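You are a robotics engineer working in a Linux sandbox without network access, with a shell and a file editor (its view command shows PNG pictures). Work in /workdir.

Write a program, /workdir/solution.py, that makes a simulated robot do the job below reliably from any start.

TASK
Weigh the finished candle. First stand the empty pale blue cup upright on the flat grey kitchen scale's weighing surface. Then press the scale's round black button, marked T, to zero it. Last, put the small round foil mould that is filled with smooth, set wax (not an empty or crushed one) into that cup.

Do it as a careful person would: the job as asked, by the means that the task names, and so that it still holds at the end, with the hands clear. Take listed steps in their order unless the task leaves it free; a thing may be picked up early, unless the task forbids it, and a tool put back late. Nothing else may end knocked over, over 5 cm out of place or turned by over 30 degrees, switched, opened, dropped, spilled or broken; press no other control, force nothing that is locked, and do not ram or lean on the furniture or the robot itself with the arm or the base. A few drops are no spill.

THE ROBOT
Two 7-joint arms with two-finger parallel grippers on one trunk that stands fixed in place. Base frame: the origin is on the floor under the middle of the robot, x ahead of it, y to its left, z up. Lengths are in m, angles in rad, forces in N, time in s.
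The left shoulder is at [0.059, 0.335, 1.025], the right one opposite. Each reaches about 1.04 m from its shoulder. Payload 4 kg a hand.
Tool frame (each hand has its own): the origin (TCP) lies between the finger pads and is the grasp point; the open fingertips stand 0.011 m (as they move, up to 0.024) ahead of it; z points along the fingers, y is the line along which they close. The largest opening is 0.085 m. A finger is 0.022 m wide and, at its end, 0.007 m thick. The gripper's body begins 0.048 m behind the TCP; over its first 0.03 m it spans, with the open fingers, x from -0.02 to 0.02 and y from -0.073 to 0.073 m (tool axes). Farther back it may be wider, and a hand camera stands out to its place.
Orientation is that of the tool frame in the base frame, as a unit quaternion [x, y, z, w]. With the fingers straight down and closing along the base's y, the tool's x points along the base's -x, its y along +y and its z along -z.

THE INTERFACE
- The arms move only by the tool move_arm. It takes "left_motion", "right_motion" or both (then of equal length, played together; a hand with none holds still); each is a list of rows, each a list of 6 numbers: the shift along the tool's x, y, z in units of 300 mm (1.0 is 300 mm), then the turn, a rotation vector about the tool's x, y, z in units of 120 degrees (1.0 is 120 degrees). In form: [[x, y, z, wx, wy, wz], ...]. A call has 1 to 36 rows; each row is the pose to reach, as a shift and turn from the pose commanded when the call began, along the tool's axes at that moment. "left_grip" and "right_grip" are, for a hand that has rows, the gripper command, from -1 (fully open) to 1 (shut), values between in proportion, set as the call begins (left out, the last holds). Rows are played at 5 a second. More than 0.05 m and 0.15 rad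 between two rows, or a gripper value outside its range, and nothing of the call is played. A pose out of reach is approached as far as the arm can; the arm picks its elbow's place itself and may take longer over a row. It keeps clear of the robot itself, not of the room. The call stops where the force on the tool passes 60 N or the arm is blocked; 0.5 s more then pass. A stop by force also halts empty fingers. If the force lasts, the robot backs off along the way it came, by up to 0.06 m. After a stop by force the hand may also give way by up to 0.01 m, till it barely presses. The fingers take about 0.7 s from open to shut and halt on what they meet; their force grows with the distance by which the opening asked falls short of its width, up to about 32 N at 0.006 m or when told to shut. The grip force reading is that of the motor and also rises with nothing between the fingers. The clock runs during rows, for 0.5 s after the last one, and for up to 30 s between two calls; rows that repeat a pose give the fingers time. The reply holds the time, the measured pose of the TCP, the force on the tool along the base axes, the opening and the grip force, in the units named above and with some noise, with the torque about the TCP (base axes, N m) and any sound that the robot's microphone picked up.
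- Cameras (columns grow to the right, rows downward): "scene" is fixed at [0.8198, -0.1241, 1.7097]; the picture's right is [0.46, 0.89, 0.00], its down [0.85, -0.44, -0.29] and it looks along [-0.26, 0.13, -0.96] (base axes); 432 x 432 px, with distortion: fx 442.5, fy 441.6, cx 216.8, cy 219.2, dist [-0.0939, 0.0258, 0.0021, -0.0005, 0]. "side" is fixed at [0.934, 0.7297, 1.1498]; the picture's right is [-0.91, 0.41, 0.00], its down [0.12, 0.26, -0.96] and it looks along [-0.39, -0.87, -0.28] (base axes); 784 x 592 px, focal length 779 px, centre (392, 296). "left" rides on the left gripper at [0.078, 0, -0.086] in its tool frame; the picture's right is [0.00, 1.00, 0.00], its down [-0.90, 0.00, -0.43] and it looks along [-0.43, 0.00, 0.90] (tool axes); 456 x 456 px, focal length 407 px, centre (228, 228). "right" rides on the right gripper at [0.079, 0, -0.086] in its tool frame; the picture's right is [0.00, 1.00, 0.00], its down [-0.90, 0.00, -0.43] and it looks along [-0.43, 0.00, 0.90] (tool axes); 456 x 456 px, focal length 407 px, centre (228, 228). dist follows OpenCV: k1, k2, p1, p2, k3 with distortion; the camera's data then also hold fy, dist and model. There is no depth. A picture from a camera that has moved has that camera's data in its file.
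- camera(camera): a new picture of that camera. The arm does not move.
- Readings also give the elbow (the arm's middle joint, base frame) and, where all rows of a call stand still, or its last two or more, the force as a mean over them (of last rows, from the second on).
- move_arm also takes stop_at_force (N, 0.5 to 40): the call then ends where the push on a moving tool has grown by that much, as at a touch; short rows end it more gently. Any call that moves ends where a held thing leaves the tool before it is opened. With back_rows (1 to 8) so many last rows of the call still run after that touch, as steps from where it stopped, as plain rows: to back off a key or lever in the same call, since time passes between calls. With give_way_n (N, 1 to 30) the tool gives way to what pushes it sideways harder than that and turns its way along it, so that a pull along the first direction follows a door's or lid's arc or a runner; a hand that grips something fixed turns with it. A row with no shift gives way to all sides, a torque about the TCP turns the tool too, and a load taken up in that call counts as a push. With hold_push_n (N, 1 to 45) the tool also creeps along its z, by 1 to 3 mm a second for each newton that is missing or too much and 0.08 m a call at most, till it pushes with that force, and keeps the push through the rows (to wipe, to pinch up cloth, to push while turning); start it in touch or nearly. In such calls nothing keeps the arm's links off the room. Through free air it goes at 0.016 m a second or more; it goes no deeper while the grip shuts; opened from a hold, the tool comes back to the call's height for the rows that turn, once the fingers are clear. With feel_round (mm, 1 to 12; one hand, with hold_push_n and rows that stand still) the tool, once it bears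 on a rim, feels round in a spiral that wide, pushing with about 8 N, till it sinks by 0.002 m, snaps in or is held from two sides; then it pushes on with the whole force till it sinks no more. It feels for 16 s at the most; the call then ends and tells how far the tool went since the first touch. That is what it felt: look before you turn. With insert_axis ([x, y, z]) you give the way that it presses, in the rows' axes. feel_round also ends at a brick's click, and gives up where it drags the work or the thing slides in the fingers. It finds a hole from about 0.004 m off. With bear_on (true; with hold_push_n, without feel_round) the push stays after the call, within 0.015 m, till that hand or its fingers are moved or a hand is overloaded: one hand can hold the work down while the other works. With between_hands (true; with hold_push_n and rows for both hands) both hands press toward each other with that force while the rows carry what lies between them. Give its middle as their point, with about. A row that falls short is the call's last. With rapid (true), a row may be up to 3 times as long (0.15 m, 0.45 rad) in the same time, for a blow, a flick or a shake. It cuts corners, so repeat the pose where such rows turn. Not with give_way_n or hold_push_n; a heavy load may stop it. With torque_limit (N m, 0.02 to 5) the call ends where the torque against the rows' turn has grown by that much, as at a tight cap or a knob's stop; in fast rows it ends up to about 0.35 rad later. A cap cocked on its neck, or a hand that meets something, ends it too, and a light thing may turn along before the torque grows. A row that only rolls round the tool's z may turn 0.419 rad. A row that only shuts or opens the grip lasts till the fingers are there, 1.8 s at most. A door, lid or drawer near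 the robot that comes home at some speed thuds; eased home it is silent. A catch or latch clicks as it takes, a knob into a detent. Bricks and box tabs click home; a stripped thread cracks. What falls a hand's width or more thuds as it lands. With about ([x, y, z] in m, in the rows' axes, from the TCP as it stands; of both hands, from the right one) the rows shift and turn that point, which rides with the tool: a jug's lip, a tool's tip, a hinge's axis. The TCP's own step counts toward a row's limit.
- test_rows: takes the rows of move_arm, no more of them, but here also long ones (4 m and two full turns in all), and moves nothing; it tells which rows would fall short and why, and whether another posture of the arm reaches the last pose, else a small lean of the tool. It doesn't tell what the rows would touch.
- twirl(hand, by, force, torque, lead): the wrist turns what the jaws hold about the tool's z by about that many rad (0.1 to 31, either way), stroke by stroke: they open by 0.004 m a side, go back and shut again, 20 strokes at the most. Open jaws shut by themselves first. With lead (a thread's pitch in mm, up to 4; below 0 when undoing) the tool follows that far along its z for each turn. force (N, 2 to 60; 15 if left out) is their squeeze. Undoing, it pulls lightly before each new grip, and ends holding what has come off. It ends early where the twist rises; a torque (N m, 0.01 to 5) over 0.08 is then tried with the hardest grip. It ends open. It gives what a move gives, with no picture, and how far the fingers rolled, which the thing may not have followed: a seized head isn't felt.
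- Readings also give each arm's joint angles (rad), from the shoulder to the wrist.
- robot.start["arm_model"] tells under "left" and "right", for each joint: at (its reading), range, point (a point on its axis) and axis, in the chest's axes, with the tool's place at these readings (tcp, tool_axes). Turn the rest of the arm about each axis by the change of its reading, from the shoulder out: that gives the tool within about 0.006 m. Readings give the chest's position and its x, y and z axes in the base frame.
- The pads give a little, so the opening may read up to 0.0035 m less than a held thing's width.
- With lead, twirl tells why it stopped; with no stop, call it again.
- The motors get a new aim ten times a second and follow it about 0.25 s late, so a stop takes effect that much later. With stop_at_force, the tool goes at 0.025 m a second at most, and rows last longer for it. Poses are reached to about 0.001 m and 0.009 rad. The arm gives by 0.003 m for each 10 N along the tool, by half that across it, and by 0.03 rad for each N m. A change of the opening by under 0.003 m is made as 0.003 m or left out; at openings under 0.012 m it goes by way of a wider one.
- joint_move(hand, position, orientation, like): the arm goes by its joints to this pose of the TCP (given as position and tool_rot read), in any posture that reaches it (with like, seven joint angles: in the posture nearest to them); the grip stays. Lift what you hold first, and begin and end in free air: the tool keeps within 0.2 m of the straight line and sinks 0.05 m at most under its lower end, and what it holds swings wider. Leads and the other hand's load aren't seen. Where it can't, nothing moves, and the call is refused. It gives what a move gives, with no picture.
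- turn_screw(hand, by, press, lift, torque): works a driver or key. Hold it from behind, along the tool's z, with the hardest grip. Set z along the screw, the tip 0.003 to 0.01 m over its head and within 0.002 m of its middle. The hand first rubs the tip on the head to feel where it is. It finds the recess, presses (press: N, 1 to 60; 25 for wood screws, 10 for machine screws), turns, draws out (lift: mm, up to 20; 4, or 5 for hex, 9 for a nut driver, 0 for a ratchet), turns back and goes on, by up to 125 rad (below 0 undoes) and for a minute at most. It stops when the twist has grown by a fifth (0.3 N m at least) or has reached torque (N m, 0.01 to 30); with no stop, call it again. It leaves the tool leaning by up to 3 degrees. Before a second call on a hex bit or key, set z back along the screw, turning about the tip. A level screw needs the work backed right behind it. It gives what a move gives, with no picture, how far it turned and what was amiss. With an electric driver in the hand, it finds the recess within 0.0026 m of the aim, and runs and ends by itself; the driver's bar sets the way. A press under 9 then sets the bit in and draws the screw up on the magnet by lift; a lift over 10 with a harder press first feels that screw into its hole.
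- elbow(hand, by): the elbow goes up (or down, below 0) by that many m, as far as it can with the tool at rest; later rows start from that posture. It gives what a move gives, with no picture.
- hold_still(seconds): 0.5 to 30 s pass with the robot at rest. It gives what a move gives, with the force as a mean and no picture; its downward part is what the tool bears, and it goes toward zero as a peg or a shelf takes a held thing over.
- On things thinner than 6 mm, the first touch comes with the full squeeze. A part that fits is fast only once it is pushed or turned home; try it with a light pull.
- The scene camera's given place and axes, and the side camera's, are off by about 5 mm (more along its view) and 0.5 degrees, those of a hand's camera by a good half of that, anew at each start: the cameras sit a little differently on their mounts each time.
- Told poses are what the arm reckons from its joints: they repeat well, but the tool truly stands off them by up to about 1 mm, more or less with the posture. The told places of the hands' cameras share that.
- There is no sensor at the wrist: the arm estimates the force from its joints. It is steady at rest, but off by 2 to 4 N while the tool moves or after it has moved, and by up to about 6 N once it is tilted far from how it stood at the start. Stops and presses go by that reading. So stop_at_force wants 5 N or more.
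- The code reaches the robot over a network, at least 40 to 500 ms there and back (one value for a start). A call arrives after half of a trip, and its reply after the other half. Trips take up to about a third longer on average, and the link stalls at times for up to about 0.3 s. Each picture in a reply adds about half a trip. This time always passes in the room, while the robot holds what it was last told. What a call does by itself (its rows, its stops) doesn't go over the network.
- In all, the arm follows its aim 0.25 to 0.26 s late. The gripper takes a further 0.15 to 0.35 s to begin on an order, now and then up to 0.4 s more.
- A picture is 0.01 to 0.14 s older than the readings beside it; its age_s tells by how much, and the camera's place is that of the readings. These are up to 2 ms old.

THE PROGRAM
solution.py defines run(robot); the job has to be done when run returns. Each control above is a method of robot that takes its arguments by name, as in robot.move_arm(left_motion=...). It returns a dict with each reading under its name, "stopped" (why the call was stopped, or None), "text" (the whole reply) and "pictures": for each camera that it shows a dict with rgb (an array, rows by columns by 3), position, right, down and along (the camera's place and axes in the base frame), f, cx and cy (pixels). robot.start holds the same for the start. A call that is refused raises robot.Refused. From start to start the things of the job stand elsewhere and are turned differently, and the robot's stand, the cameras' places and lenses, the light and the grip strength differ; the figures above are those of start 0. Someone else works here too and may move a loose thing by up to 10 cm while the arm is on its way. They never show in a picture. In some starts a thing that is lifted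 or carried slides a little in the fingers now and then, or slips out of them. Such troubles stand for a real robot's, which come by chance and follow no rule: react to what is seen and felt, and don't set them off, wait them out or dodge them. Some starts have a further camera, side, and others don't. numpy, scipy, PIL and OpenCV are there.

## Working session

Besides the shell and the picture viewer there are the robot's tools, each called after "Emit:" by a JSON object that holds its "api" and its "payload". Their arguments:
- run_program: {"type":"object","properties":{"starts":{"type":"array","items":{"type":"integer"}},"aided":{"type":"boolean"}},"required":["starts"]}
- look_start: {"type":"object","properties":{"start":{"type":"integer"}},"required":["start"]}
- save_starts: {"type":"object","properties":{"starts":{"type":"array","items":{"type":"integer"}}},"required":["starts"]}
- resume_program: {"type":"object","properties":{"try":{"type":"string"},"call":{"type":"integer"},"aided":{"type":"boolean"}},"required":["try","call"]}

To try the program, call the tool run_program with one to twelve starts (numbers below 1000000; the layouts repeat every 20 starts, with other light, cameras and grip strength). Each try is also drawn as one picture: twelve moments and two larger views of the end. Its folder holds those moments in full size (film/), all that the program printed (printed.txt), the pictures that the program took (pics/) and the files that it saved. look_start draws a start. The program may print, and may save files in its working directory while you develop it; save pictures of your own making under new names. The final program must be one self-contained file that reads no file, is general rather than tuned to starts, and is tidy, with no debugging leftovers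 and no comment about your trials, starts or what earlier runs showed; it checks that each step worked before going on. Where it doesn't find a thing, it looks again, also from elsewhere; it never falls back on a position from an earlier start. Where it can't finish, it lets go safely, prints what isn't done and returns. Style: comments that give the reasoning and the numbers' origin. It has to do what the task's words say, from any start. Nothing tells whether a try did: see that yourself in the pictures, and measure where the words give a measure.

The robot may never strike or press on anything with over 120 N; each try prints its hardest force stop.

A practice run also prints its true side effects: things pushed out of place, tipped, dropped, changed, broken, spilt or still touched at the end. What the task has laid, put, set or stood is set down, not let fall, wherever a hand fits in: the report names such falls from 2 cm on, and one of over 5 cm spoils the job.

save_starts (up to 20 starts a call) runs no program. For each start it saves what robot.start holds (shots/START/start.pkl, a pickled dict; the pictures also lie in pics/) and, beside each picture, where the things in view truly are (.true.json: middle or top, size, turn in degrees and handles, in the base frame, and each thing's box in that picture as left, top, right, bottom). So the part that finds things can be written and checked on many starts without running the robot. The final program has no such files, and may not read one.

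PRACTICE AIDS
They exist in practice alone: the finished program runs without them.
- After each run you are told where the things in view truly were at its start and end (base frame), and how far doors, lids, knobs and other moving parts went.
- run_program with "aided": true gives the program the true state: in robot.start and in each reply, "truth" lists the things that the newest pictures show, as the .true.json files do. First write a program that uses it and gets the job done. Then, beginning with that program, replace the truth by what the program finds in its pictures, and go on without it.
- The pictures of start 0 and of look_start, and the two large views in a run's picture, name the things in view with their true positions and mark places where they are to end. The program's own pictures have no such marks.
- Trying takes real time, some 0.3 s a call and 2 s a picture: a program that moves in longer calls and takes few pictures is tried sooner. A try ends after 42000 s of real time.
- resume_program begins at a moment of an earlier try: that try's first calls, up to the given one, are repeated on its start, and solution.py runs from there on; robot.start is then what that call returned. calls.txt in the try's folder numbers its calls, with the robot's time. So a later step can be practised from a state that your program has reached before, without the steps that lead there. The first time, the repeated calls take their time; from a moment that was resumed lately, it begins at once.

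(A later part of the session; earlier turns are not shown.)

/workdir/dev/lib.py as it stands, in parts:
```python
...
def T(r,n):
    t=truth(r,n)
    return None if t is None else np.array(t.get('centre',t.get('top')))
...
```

View /workdir/dev/z.png

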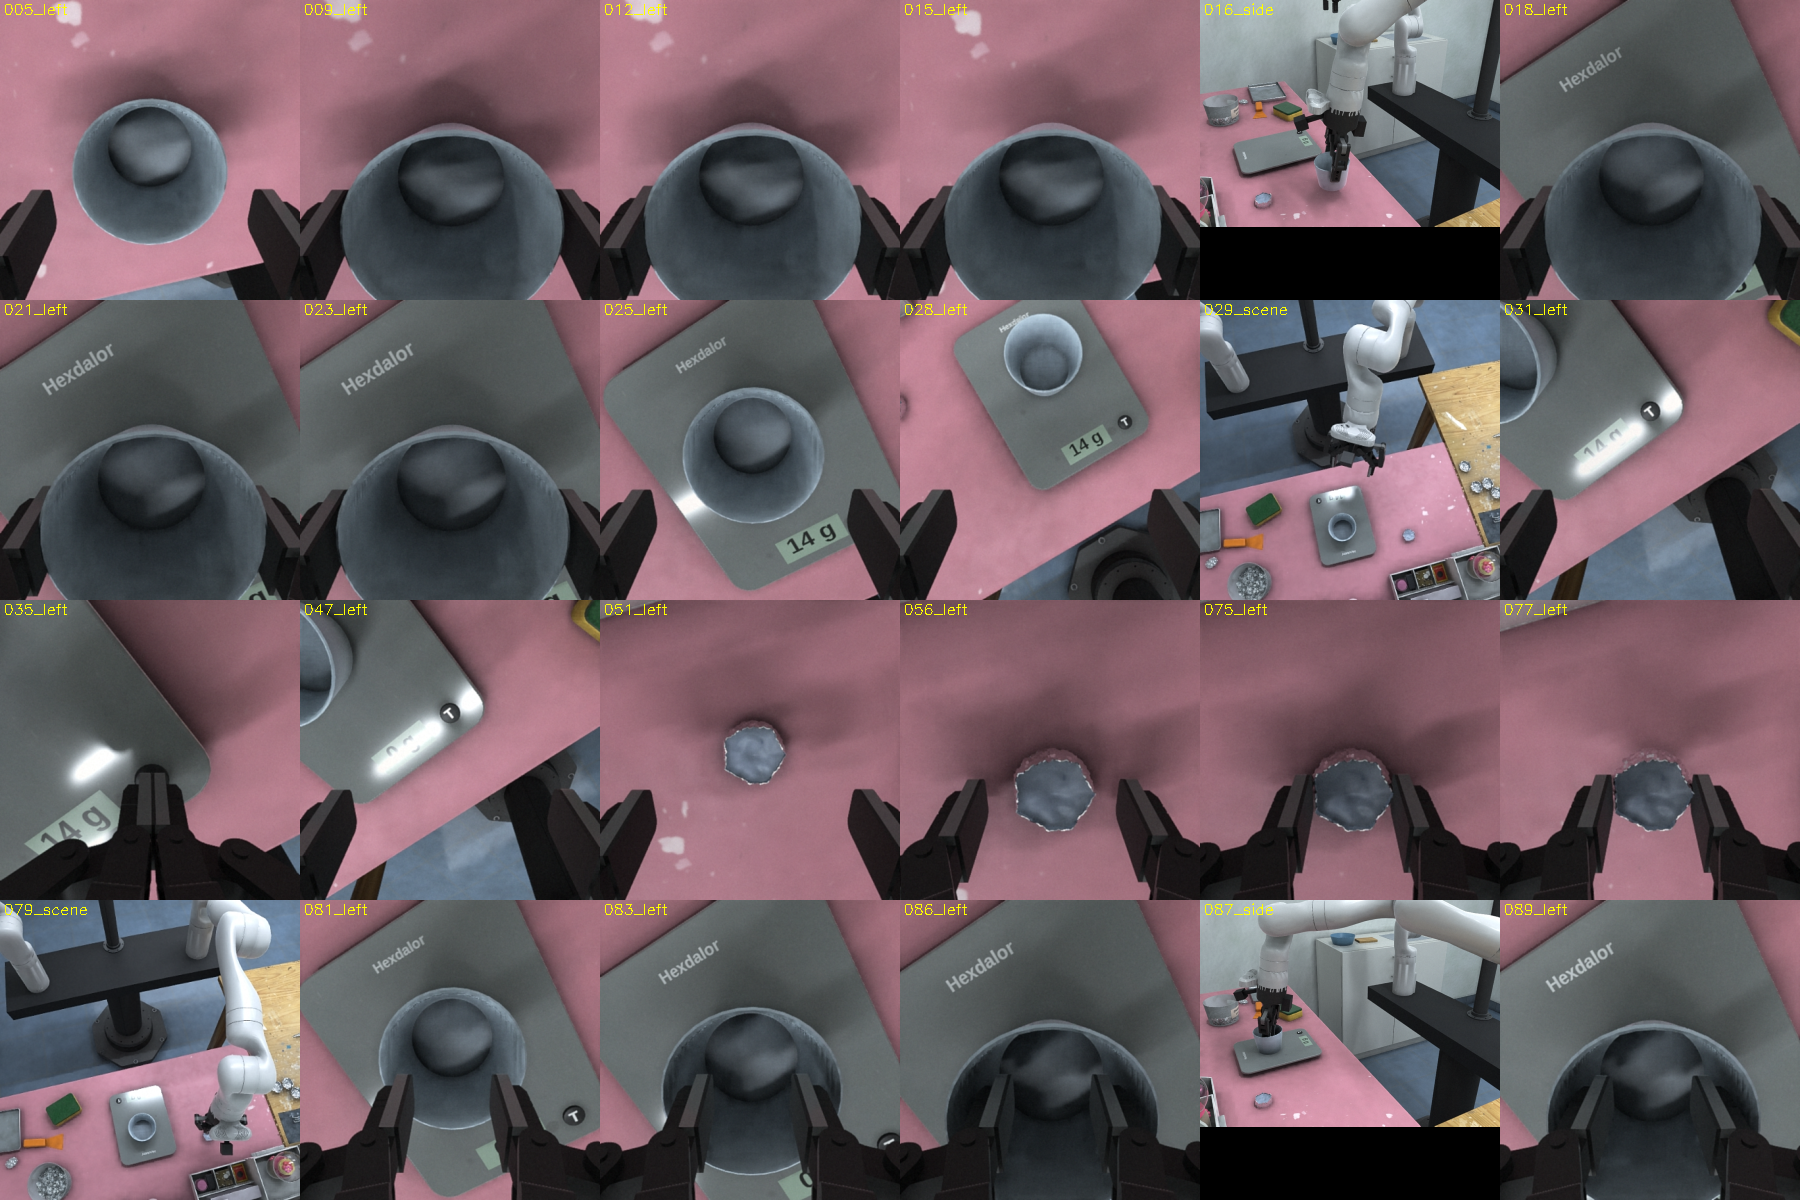

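```bash
cd /workdir; cat > dev/fz.py <<'E'
import pickle,numpy as np,cv2
from scipy.spatial.transform import Rotation as Rot
def pics(run,cam='left'):
    log=pickle.load(open(f'runs/{run}/log.pkl','rb')); last=None; out=[]
    for t,r in log:
        if 'left_position' in r: last=r
        if cam in r.get('pictures',{}): out.append((r['pictures'][cam],last,r.get('truth')))
    return out
if __name__=='__main__':
  rows=[]
  for run,i in (('002_start0',3),('005_start6',1)):
    pic,last,_=pics(run)[i]
    p=np.array(last['left_position']);R=Rot.from_quat(last['left_tool_rot']).as_matrix()
    print(R.T@(pic['position']-p),R.T@pic['right'],R.T@pic['down'],R.T@pic['along'])
    im=(255*(pic['rgb'][:,:,::-1]/255.)**0.6).astype('uint8'); S=6
    big=cv2.resize(im,None,fx=S,fy=S,interpolation=cv2.INTER_CUBIC)
    def pr(q):
        d=p+R@np.array(q)-pic['position']; return (int(S*(pic['f']*(d@pic['right'])/(d@pic['along'])+pic['cx'])),int(S*(pic['f']*(d@pic['down'])/(d@pic['along'])+pic['cy'])))
    w=last['left_opening']/2
    for s in (-1,1):
        for y in (w,w+0.0075):
            c=[pr([x,s*y,z]) for x,z in ((0.011,0.011),(-0.011,0.011),(-0.011,-0.0265),(0.011,-0.0265))]
            cv2.polylines(big,[np.array(c)],True,(0,255,0),1)
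    rows.append(np.hstack([big[270*S:380*S,:125*S],big[270*S:380*S,-125*S:]]))
  cv2.imwrite('dev/z.png',np.vstack(rows))
E
python3 dev/fz.py
```

```text
[ 0.07692819 -0.00033296 -0.08728301] [ 0.00219024  1.00001001 -0.00143833] [-0.90232205  0.00131258 -0.43106873] [-0.43106841  0.00225226  0.90232775]
[ 0.07517547 -0.0004128  -0.08758412] [ 9.67728625e-04  1.00007467e+00 -1.56998369e-03] [-9.02355548e-01  1.67693440e-04 -4.31214247e-01] [-0.43111045  0.00173812  0.90227281]
```

View /workdir/dev/z.png

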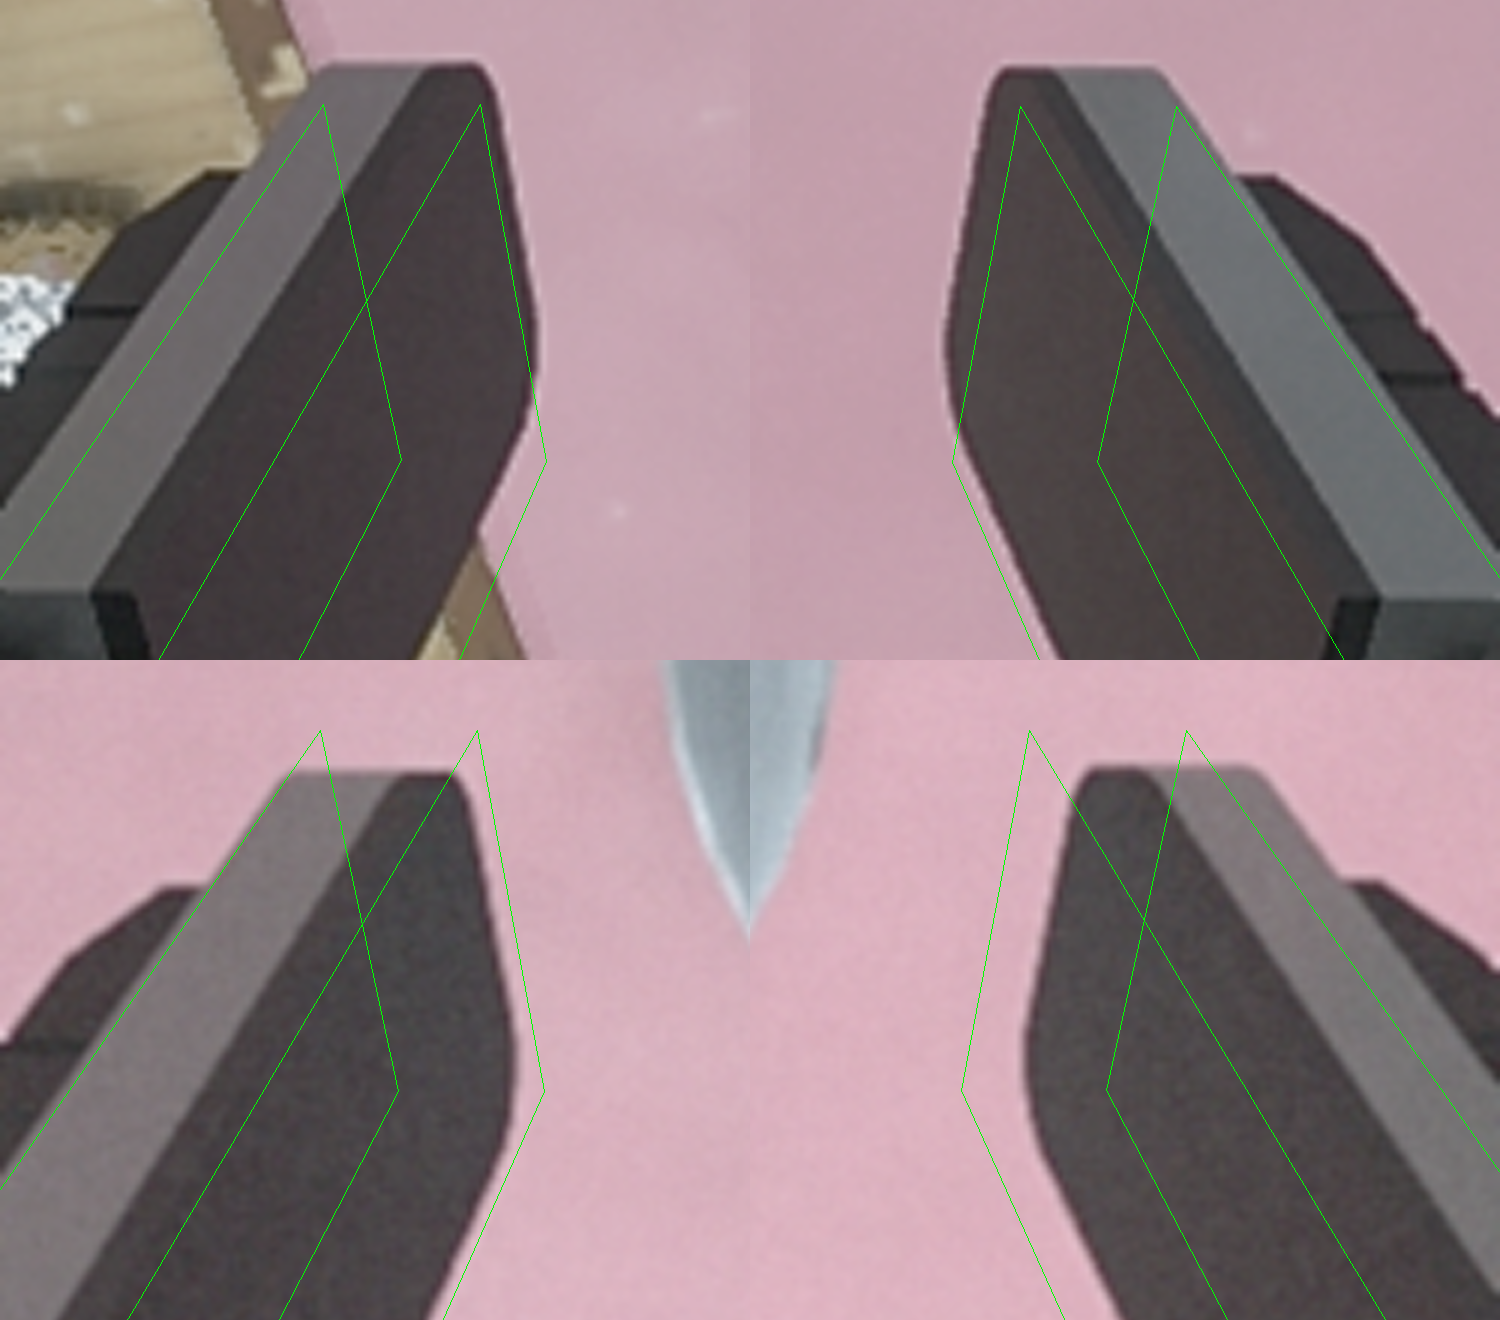

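Emit:
{"api": "save_starts", "payload": {"starts": [20,21,22,23,24,25,26,27,28,29,30,31,32,33,34,35,36,37,38,39]}}

```text
shots/20: start.pkl, pics/000_scene.true.json, pics/000_right.true.json, pics/000_left.true.json, pics/000_side.true.json
shots/21: start.pkl, pics/000_scene.true.json, pics/000_right.true.json, pics/000_left.true.json, pics/000_side.true.json
shots/22: start.pkl, pics/000_scene.true.json, pics/000_right.true.json, pics/000_left.true.json, pics/000_side.true.json
shots/23: start.pkl, pics/000_scene.true.json, pics/000_right.true.json, pics/000_left.true.json, pics/000_side.true.json
shots/24: start.pkl, pics/000_scene.true.json, pics/000_right.true.json, pics/000_left.true.json, pics/000_side.true.json
shots/25: start.pkl, pics/000_scene.true.json, pics/000_right.true.json, pics/000_left.true.json, pics/000_side.true.json
shots/26: start.pkl, pics/000_scene.true.json, pics/000_right.true.json, pics/000_left.true.json, pics/000_side.true.json
shots/27: start.pkl, pics/000_scene.true.json, pics/000_right.true.json, pics/000_left.true.json, pics/000_side.true.json
shots/28: start.pkl, pics/000_scene.true.json, pics/000_right.true.json, pics/000_left.true.json, pics/000_side.true.json
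shots/29: start.pkl, pics/000_scene.true.json, pics/000_right.true.json, pics/000_left.true.json, pics/000_side.true.json
shots/30: start.pkl, pics/000_scene.true.json, pics/000_right.true.json, pics/000_left.true.json, pics/000_side.true.json
shots/31: start.pkl, pics/000_scene.true.json, pics/000_right.true.json, pics/000_left.true.json, pics/000_side.true.json
shots/32: start.pkl, pics/000_scene.true.json, pics/000_right.true.json, pics/000_left.true.json, pics/000_side.true.json
shots/33: start.pkl, pics/000_scene.true.json, pics/000_right.true.json, pics/000_left.true.json, pics/000_side.true.json
shots/34: start.pkl, pics/000_scene.true.json, pics/000_right.true.json, pics/000_left.true.json, pics/000_side.true.json
shots/35: start.pkl, pics/000_scene.true.json, pics/000_right.true.json, pics/000_left.true.json, pics/000_side.true.json
shots/36: start.pkl, pics/000_scene.true.json, pics/000_right.true.json, pics/000_left.true.json, pics/000_side.true.json
shots/37: start.pkl, pics/000_scene.true.json, pics/000_right.true.json, pics/000_left.true.json, pics/000_side.true.json
shots/38: start.pkl, pics/000_scene.true.json, pics/000_right.true.json, pics/000_left.true.json, pics/000_side.true.json
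shots/39: start.pkl, pics/000_scene.true.json, pics/000_right.true.json, pics/000_left.true.json, pics/000_side.true.json
```

Emit:
{"api": "save_starts", "payload": {"starts": [40,41,42,43,44,45,46,47,48,49,50,51,52,53,54,55,56,57,58,59]}}

```text
shots/40: start.pkl, pics/000_scene.true.json, pics/000_right.true.json, pics/000_left.true.json, pics/000_side.true.json
shots/41: start.pkl, pics/000_scene.true.json, pics/000_right.true.json, pics/000_left.true.json, pics/000_side.true.json
shots/42: start.pkl, pics/000_scene.true.json, pics/000_right.true.json, pics/000_left.true.json, pics/000_side.true.json
shots/43: start.pkl, pics/000_scene.true.json, pics/000_right.true.json, pics/000_left.true.json, pics/000_side.true.json
shots/44: start.pkl, pics/000_scene.true.json, pics/000_right.true.json, pics/000_left.true.json, pics/000_side.true.json
shots/45: start.pkl, pics/000_scene.true.json, pics/000_right.true.json, pics/000_left.true.json, pics/000_side.true.json
shots/46: start.pkl, pics/000_scene.true.json, pics/000_right.true.json, pics/000_left.true.json, pics/000_side.true.json
shots/47: start.pkl, pics/000_scene.true.json, pics/000_right.true.json, pics/000_left.true.json, pics/000_side.true.json
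shots/48: start.pkl, pics/000_scene.true.json, pics/000_right.true.json, pics/000_left.true.json, pics/000_side.true.json
shots/49: start.pkl, pics/000_scene.true.json, pics/000_right.true.json, pics/000_left.true.json, pics/000_side.true.json
shots/50: start.pkl, pics/000_scene.true.json, pics/000_right.true.json, pics/000_left.true.json, pics/000_side.true.json
shots/51: start.pkl, pics/000_scene.true.json, pics/000_right.true.json, pics/000_left.true.json, pics/000_side.true.json
shots/52: start.pkl, pics/000_scene.true.json, pics/000_right.true.json, pics/000_left.true.json, pics/000_side.true.json
shots/53: start.pkl, pics/000_scene.true.json, pics/000_right.true.json, pics/000_left.true.json, pics/000_side.true.json
shots/54: start.pkl, pics/000_scene.true.json, pics/000_right.true.json, pics/000_left.true.json, pics/000_side.true.json
shots/55: start.pkl, pics/000_scene.true.json, pics/000_right.true.json, pics/000_left.true.json, pics/000_side.true.json
shots/56: start.pkl, pics/000_scene.true.json, pics/000_right.true.json, pics/000_left.true.json, pics/000_side.true.json
shots/57: start.pkl, pics/000_scene.true.json, pics/000_right.true.json, pics/000_left.true.json, pics/000_side.true.json
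shots/58: start.pkl, pics/000_scene.true.json, pics/000_right.true.json, pics/000_left.true.json, pics/000_side.true.json
shots/59: start.pkl, pics/000_scene.true.json, pics/000_right.true.json, pics/000_left.true.json, pics/000_side.true.json
```

```bash
cd /workdir; cat > dev/col.py <<'E'
import pickle,json,numpy as np,cv2
def proj(pic,P):
    d=np.atleast_2d(P)-pic['position']; z=d@pic['along']; x=d@pic['right']/z; y=d@pic['down']/z
    if 'dist' in pic:
        k1,k2,p1,p2,k3=pic['dist']; r=x*x+y*y; s=1+k1*r+k2*r*r+k3*r**3
        x,y=x*s+2*p1*x*y+p2*(r+2*x*x),y*s+p1*(r+2*y*y)+2*p2*x*y
    return np.c_[pic['f']*x+pic['cx'],pic.get('fy',pic['f'])*y+pic['cy']]
def truths(s):
    th={}
    for c in ('scene','left','right','side'):
        try: L=json.load(open(f'shots/{s}/pics/000_{c}.true.json'))['things']
        except FileNotFoundError: continue
        for t in L: th.setdefault(t['name'],t)
    return th
if __name__=='__main__':
  res={}
  for s in range(60):
    d=pickle.load(open(f'shots/{s}/start.pkl','rb')); th=truths(s)
    if 'side' not in d['pictures']: print('no side',s)
    if s>=20:
        t0=truths(s%20)
        if any(np.abs(np.array(t0[k]['centre'])-th[k]['centre']).max()>0.002 for k in ('weighing cup','wax-filled foil mould')): print('differs',s)
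    for c in ('scene','left','right'):
        pic=d['pictures'][c]; im=cv2.blur(pic['rgb'].astype('f4'),(5,5))
        pan=np.array(th['kitchen scale pan']['top'])
        pts={'scale':pan,'pink':pan+[-0.03,-0.115,-0.018] if c=='right' else pan+[-0.12,0.2,-0.018],'cup':np.array(th['weighing cup']['centre'])+[0,0,0.03],'wax':np.array(th['wax-filled foil mould']['centre'])+[0,0,0.005],'foil':pan+[-0.104,0.445,-0.01]}
        vis={t['name'] for t in json.load(open(f'shots/{s}/pics/000_{c}.true.json'))['things'] if 'box' in t}
        for k,p in pts.items():
            u,v=proj(pic,p)[0].astype(int)
            if not(3<u<im.shape[1]-3 and 3<v<im.shape[0]-3) or im[v,u].mean()<60: continue
            r,g,b=np.log(im[v,u]); res.setdefault((k,c),[]).append([r-g,b-g,b-(r+g)/2,im[v,u].mean()])
  for k,v in sorted(res.items()):
    v=np.array(v); print(k,len(v),*[np.round(np.percentile(v[:,i],[2,10,50,90,98]),2 if i<3 else 0) for i in range(4)])
E
python3 dev/col.py
```

```text
('cup', 'left') 58 [-0.16 -0.15 -0.12 -0.09 -0.07] [0.05 0.07 0.09 0.13 0.16] [0.09 0.11 0.15 0.21 0.25] [ 76.  86. 116. 150. 170.]
('cup', 'right') 4 [-0.15 -0.15 -0.14 -0.06 -0.03] [0.02 0.04 0.1  0.11 0.11] [0.04 0.07 0.17 0.18 0.18] [ 94.  99. 122. 157. 166.]
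('cup', 'scene') 60 [-0.19 -0.15 -0.11 -0.07 -0.02] [0.03 0.05 0.08 0.12 0.13] [0.04 0.09 0.14 0.19 0.23] [ 74.  95. 115. 149. 158.]
('foil', 'left') 54 [-0.07 -0.06 -0.04 -0.01  0.  ] [-0.01 -0.    0.01  0.04  0.07] [-0.01  0.    0.03  0.07  0.09] [147. 166. 186. 213. 219.]
('foil', 'scene') 59 [-0.11 -0.07 -0.03  0.    0.03] [-0.05 -0.01  0.01  0.04  0.05] [-0.06 -0.02  0.03  0.07  0.1 ] [144. 166. 198. 227. 240.]
('pink', 'left') 58 [-0.14  0.33  0.37  0.41  0.42] [0.06 0.07 0.1  0.14 0.17] [-0.14 -0.13 -0.08 -0.01  0.17] [ 99. 129. 152. 176. 194.]
('pink', 'right') 60 [0.33 0.34 0.38 0.42 0.45] [0.05 0.07 0.1  0.14 0.15] [-0.17 -0.14 -0.09 -0.03 -0.02] [130. 140. 161. 182. 194.]
('pink', 'scene') 60 [0.08 0.28 0.34 0.38 0.39] [0.05 0.07 0.09 0.13 0.15] [-0.14 -0.1  -0.07 -0.01  0.05] [ 89. 146. 174. 195. 209.]
('scale', 'left') 13 [-0.08 -0.07 -0.04 -0.    0.01] [-0.02 -0.01  0.02  0.07  0.11] [-0.02 -0.01  0.04  0.11  0.15] [ 69.  71.  77.  80. 128.]
('scale', 'right') 60 [-0.11 -0.09 -0.05 -0.01  0.01] [-0.05 -0.04 -0.01  0.04  0.05] [-0.05 -0.03  0.02  0.09  0.1 ] [112. 119. 140. 157. 169.]
('scale', 'scene') 60 [-0.15 -0.09 -0.06 -0.03  0.01] [-0.05 -0.03 -0.    0.04  0.05] [-0.05 -0.01  0.02  0.08  0.12] [104. 114. 129. 141. 151.]
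('wax', 'left') 57 [-0.14 -0.13 -0.1  -0.06 -0.05] [0.08 0.09 0.13 0.16 0.19] [0.1  0.13 0.18 0.22 0.27] [124. 138. 160. 183. 195.]
('wax', 'right') 17 [-0.15 -0.13 -0.07 -0.04 -0.02] [-0.01  0.02  0.1   0.14  0.17] [0.01 0.04 0.12 0.21 0.24] [ 83.  88. 170. 200. 221.]
('wax', 'scene') 60 [-0.17 -0.12 -0.08 -0.02  0.03] [0.07 0.08 0.11 0.15 0.16] [0.05 0.11 0.15 0.21 0.25] [139. 147. 175. 199. 207.]
```

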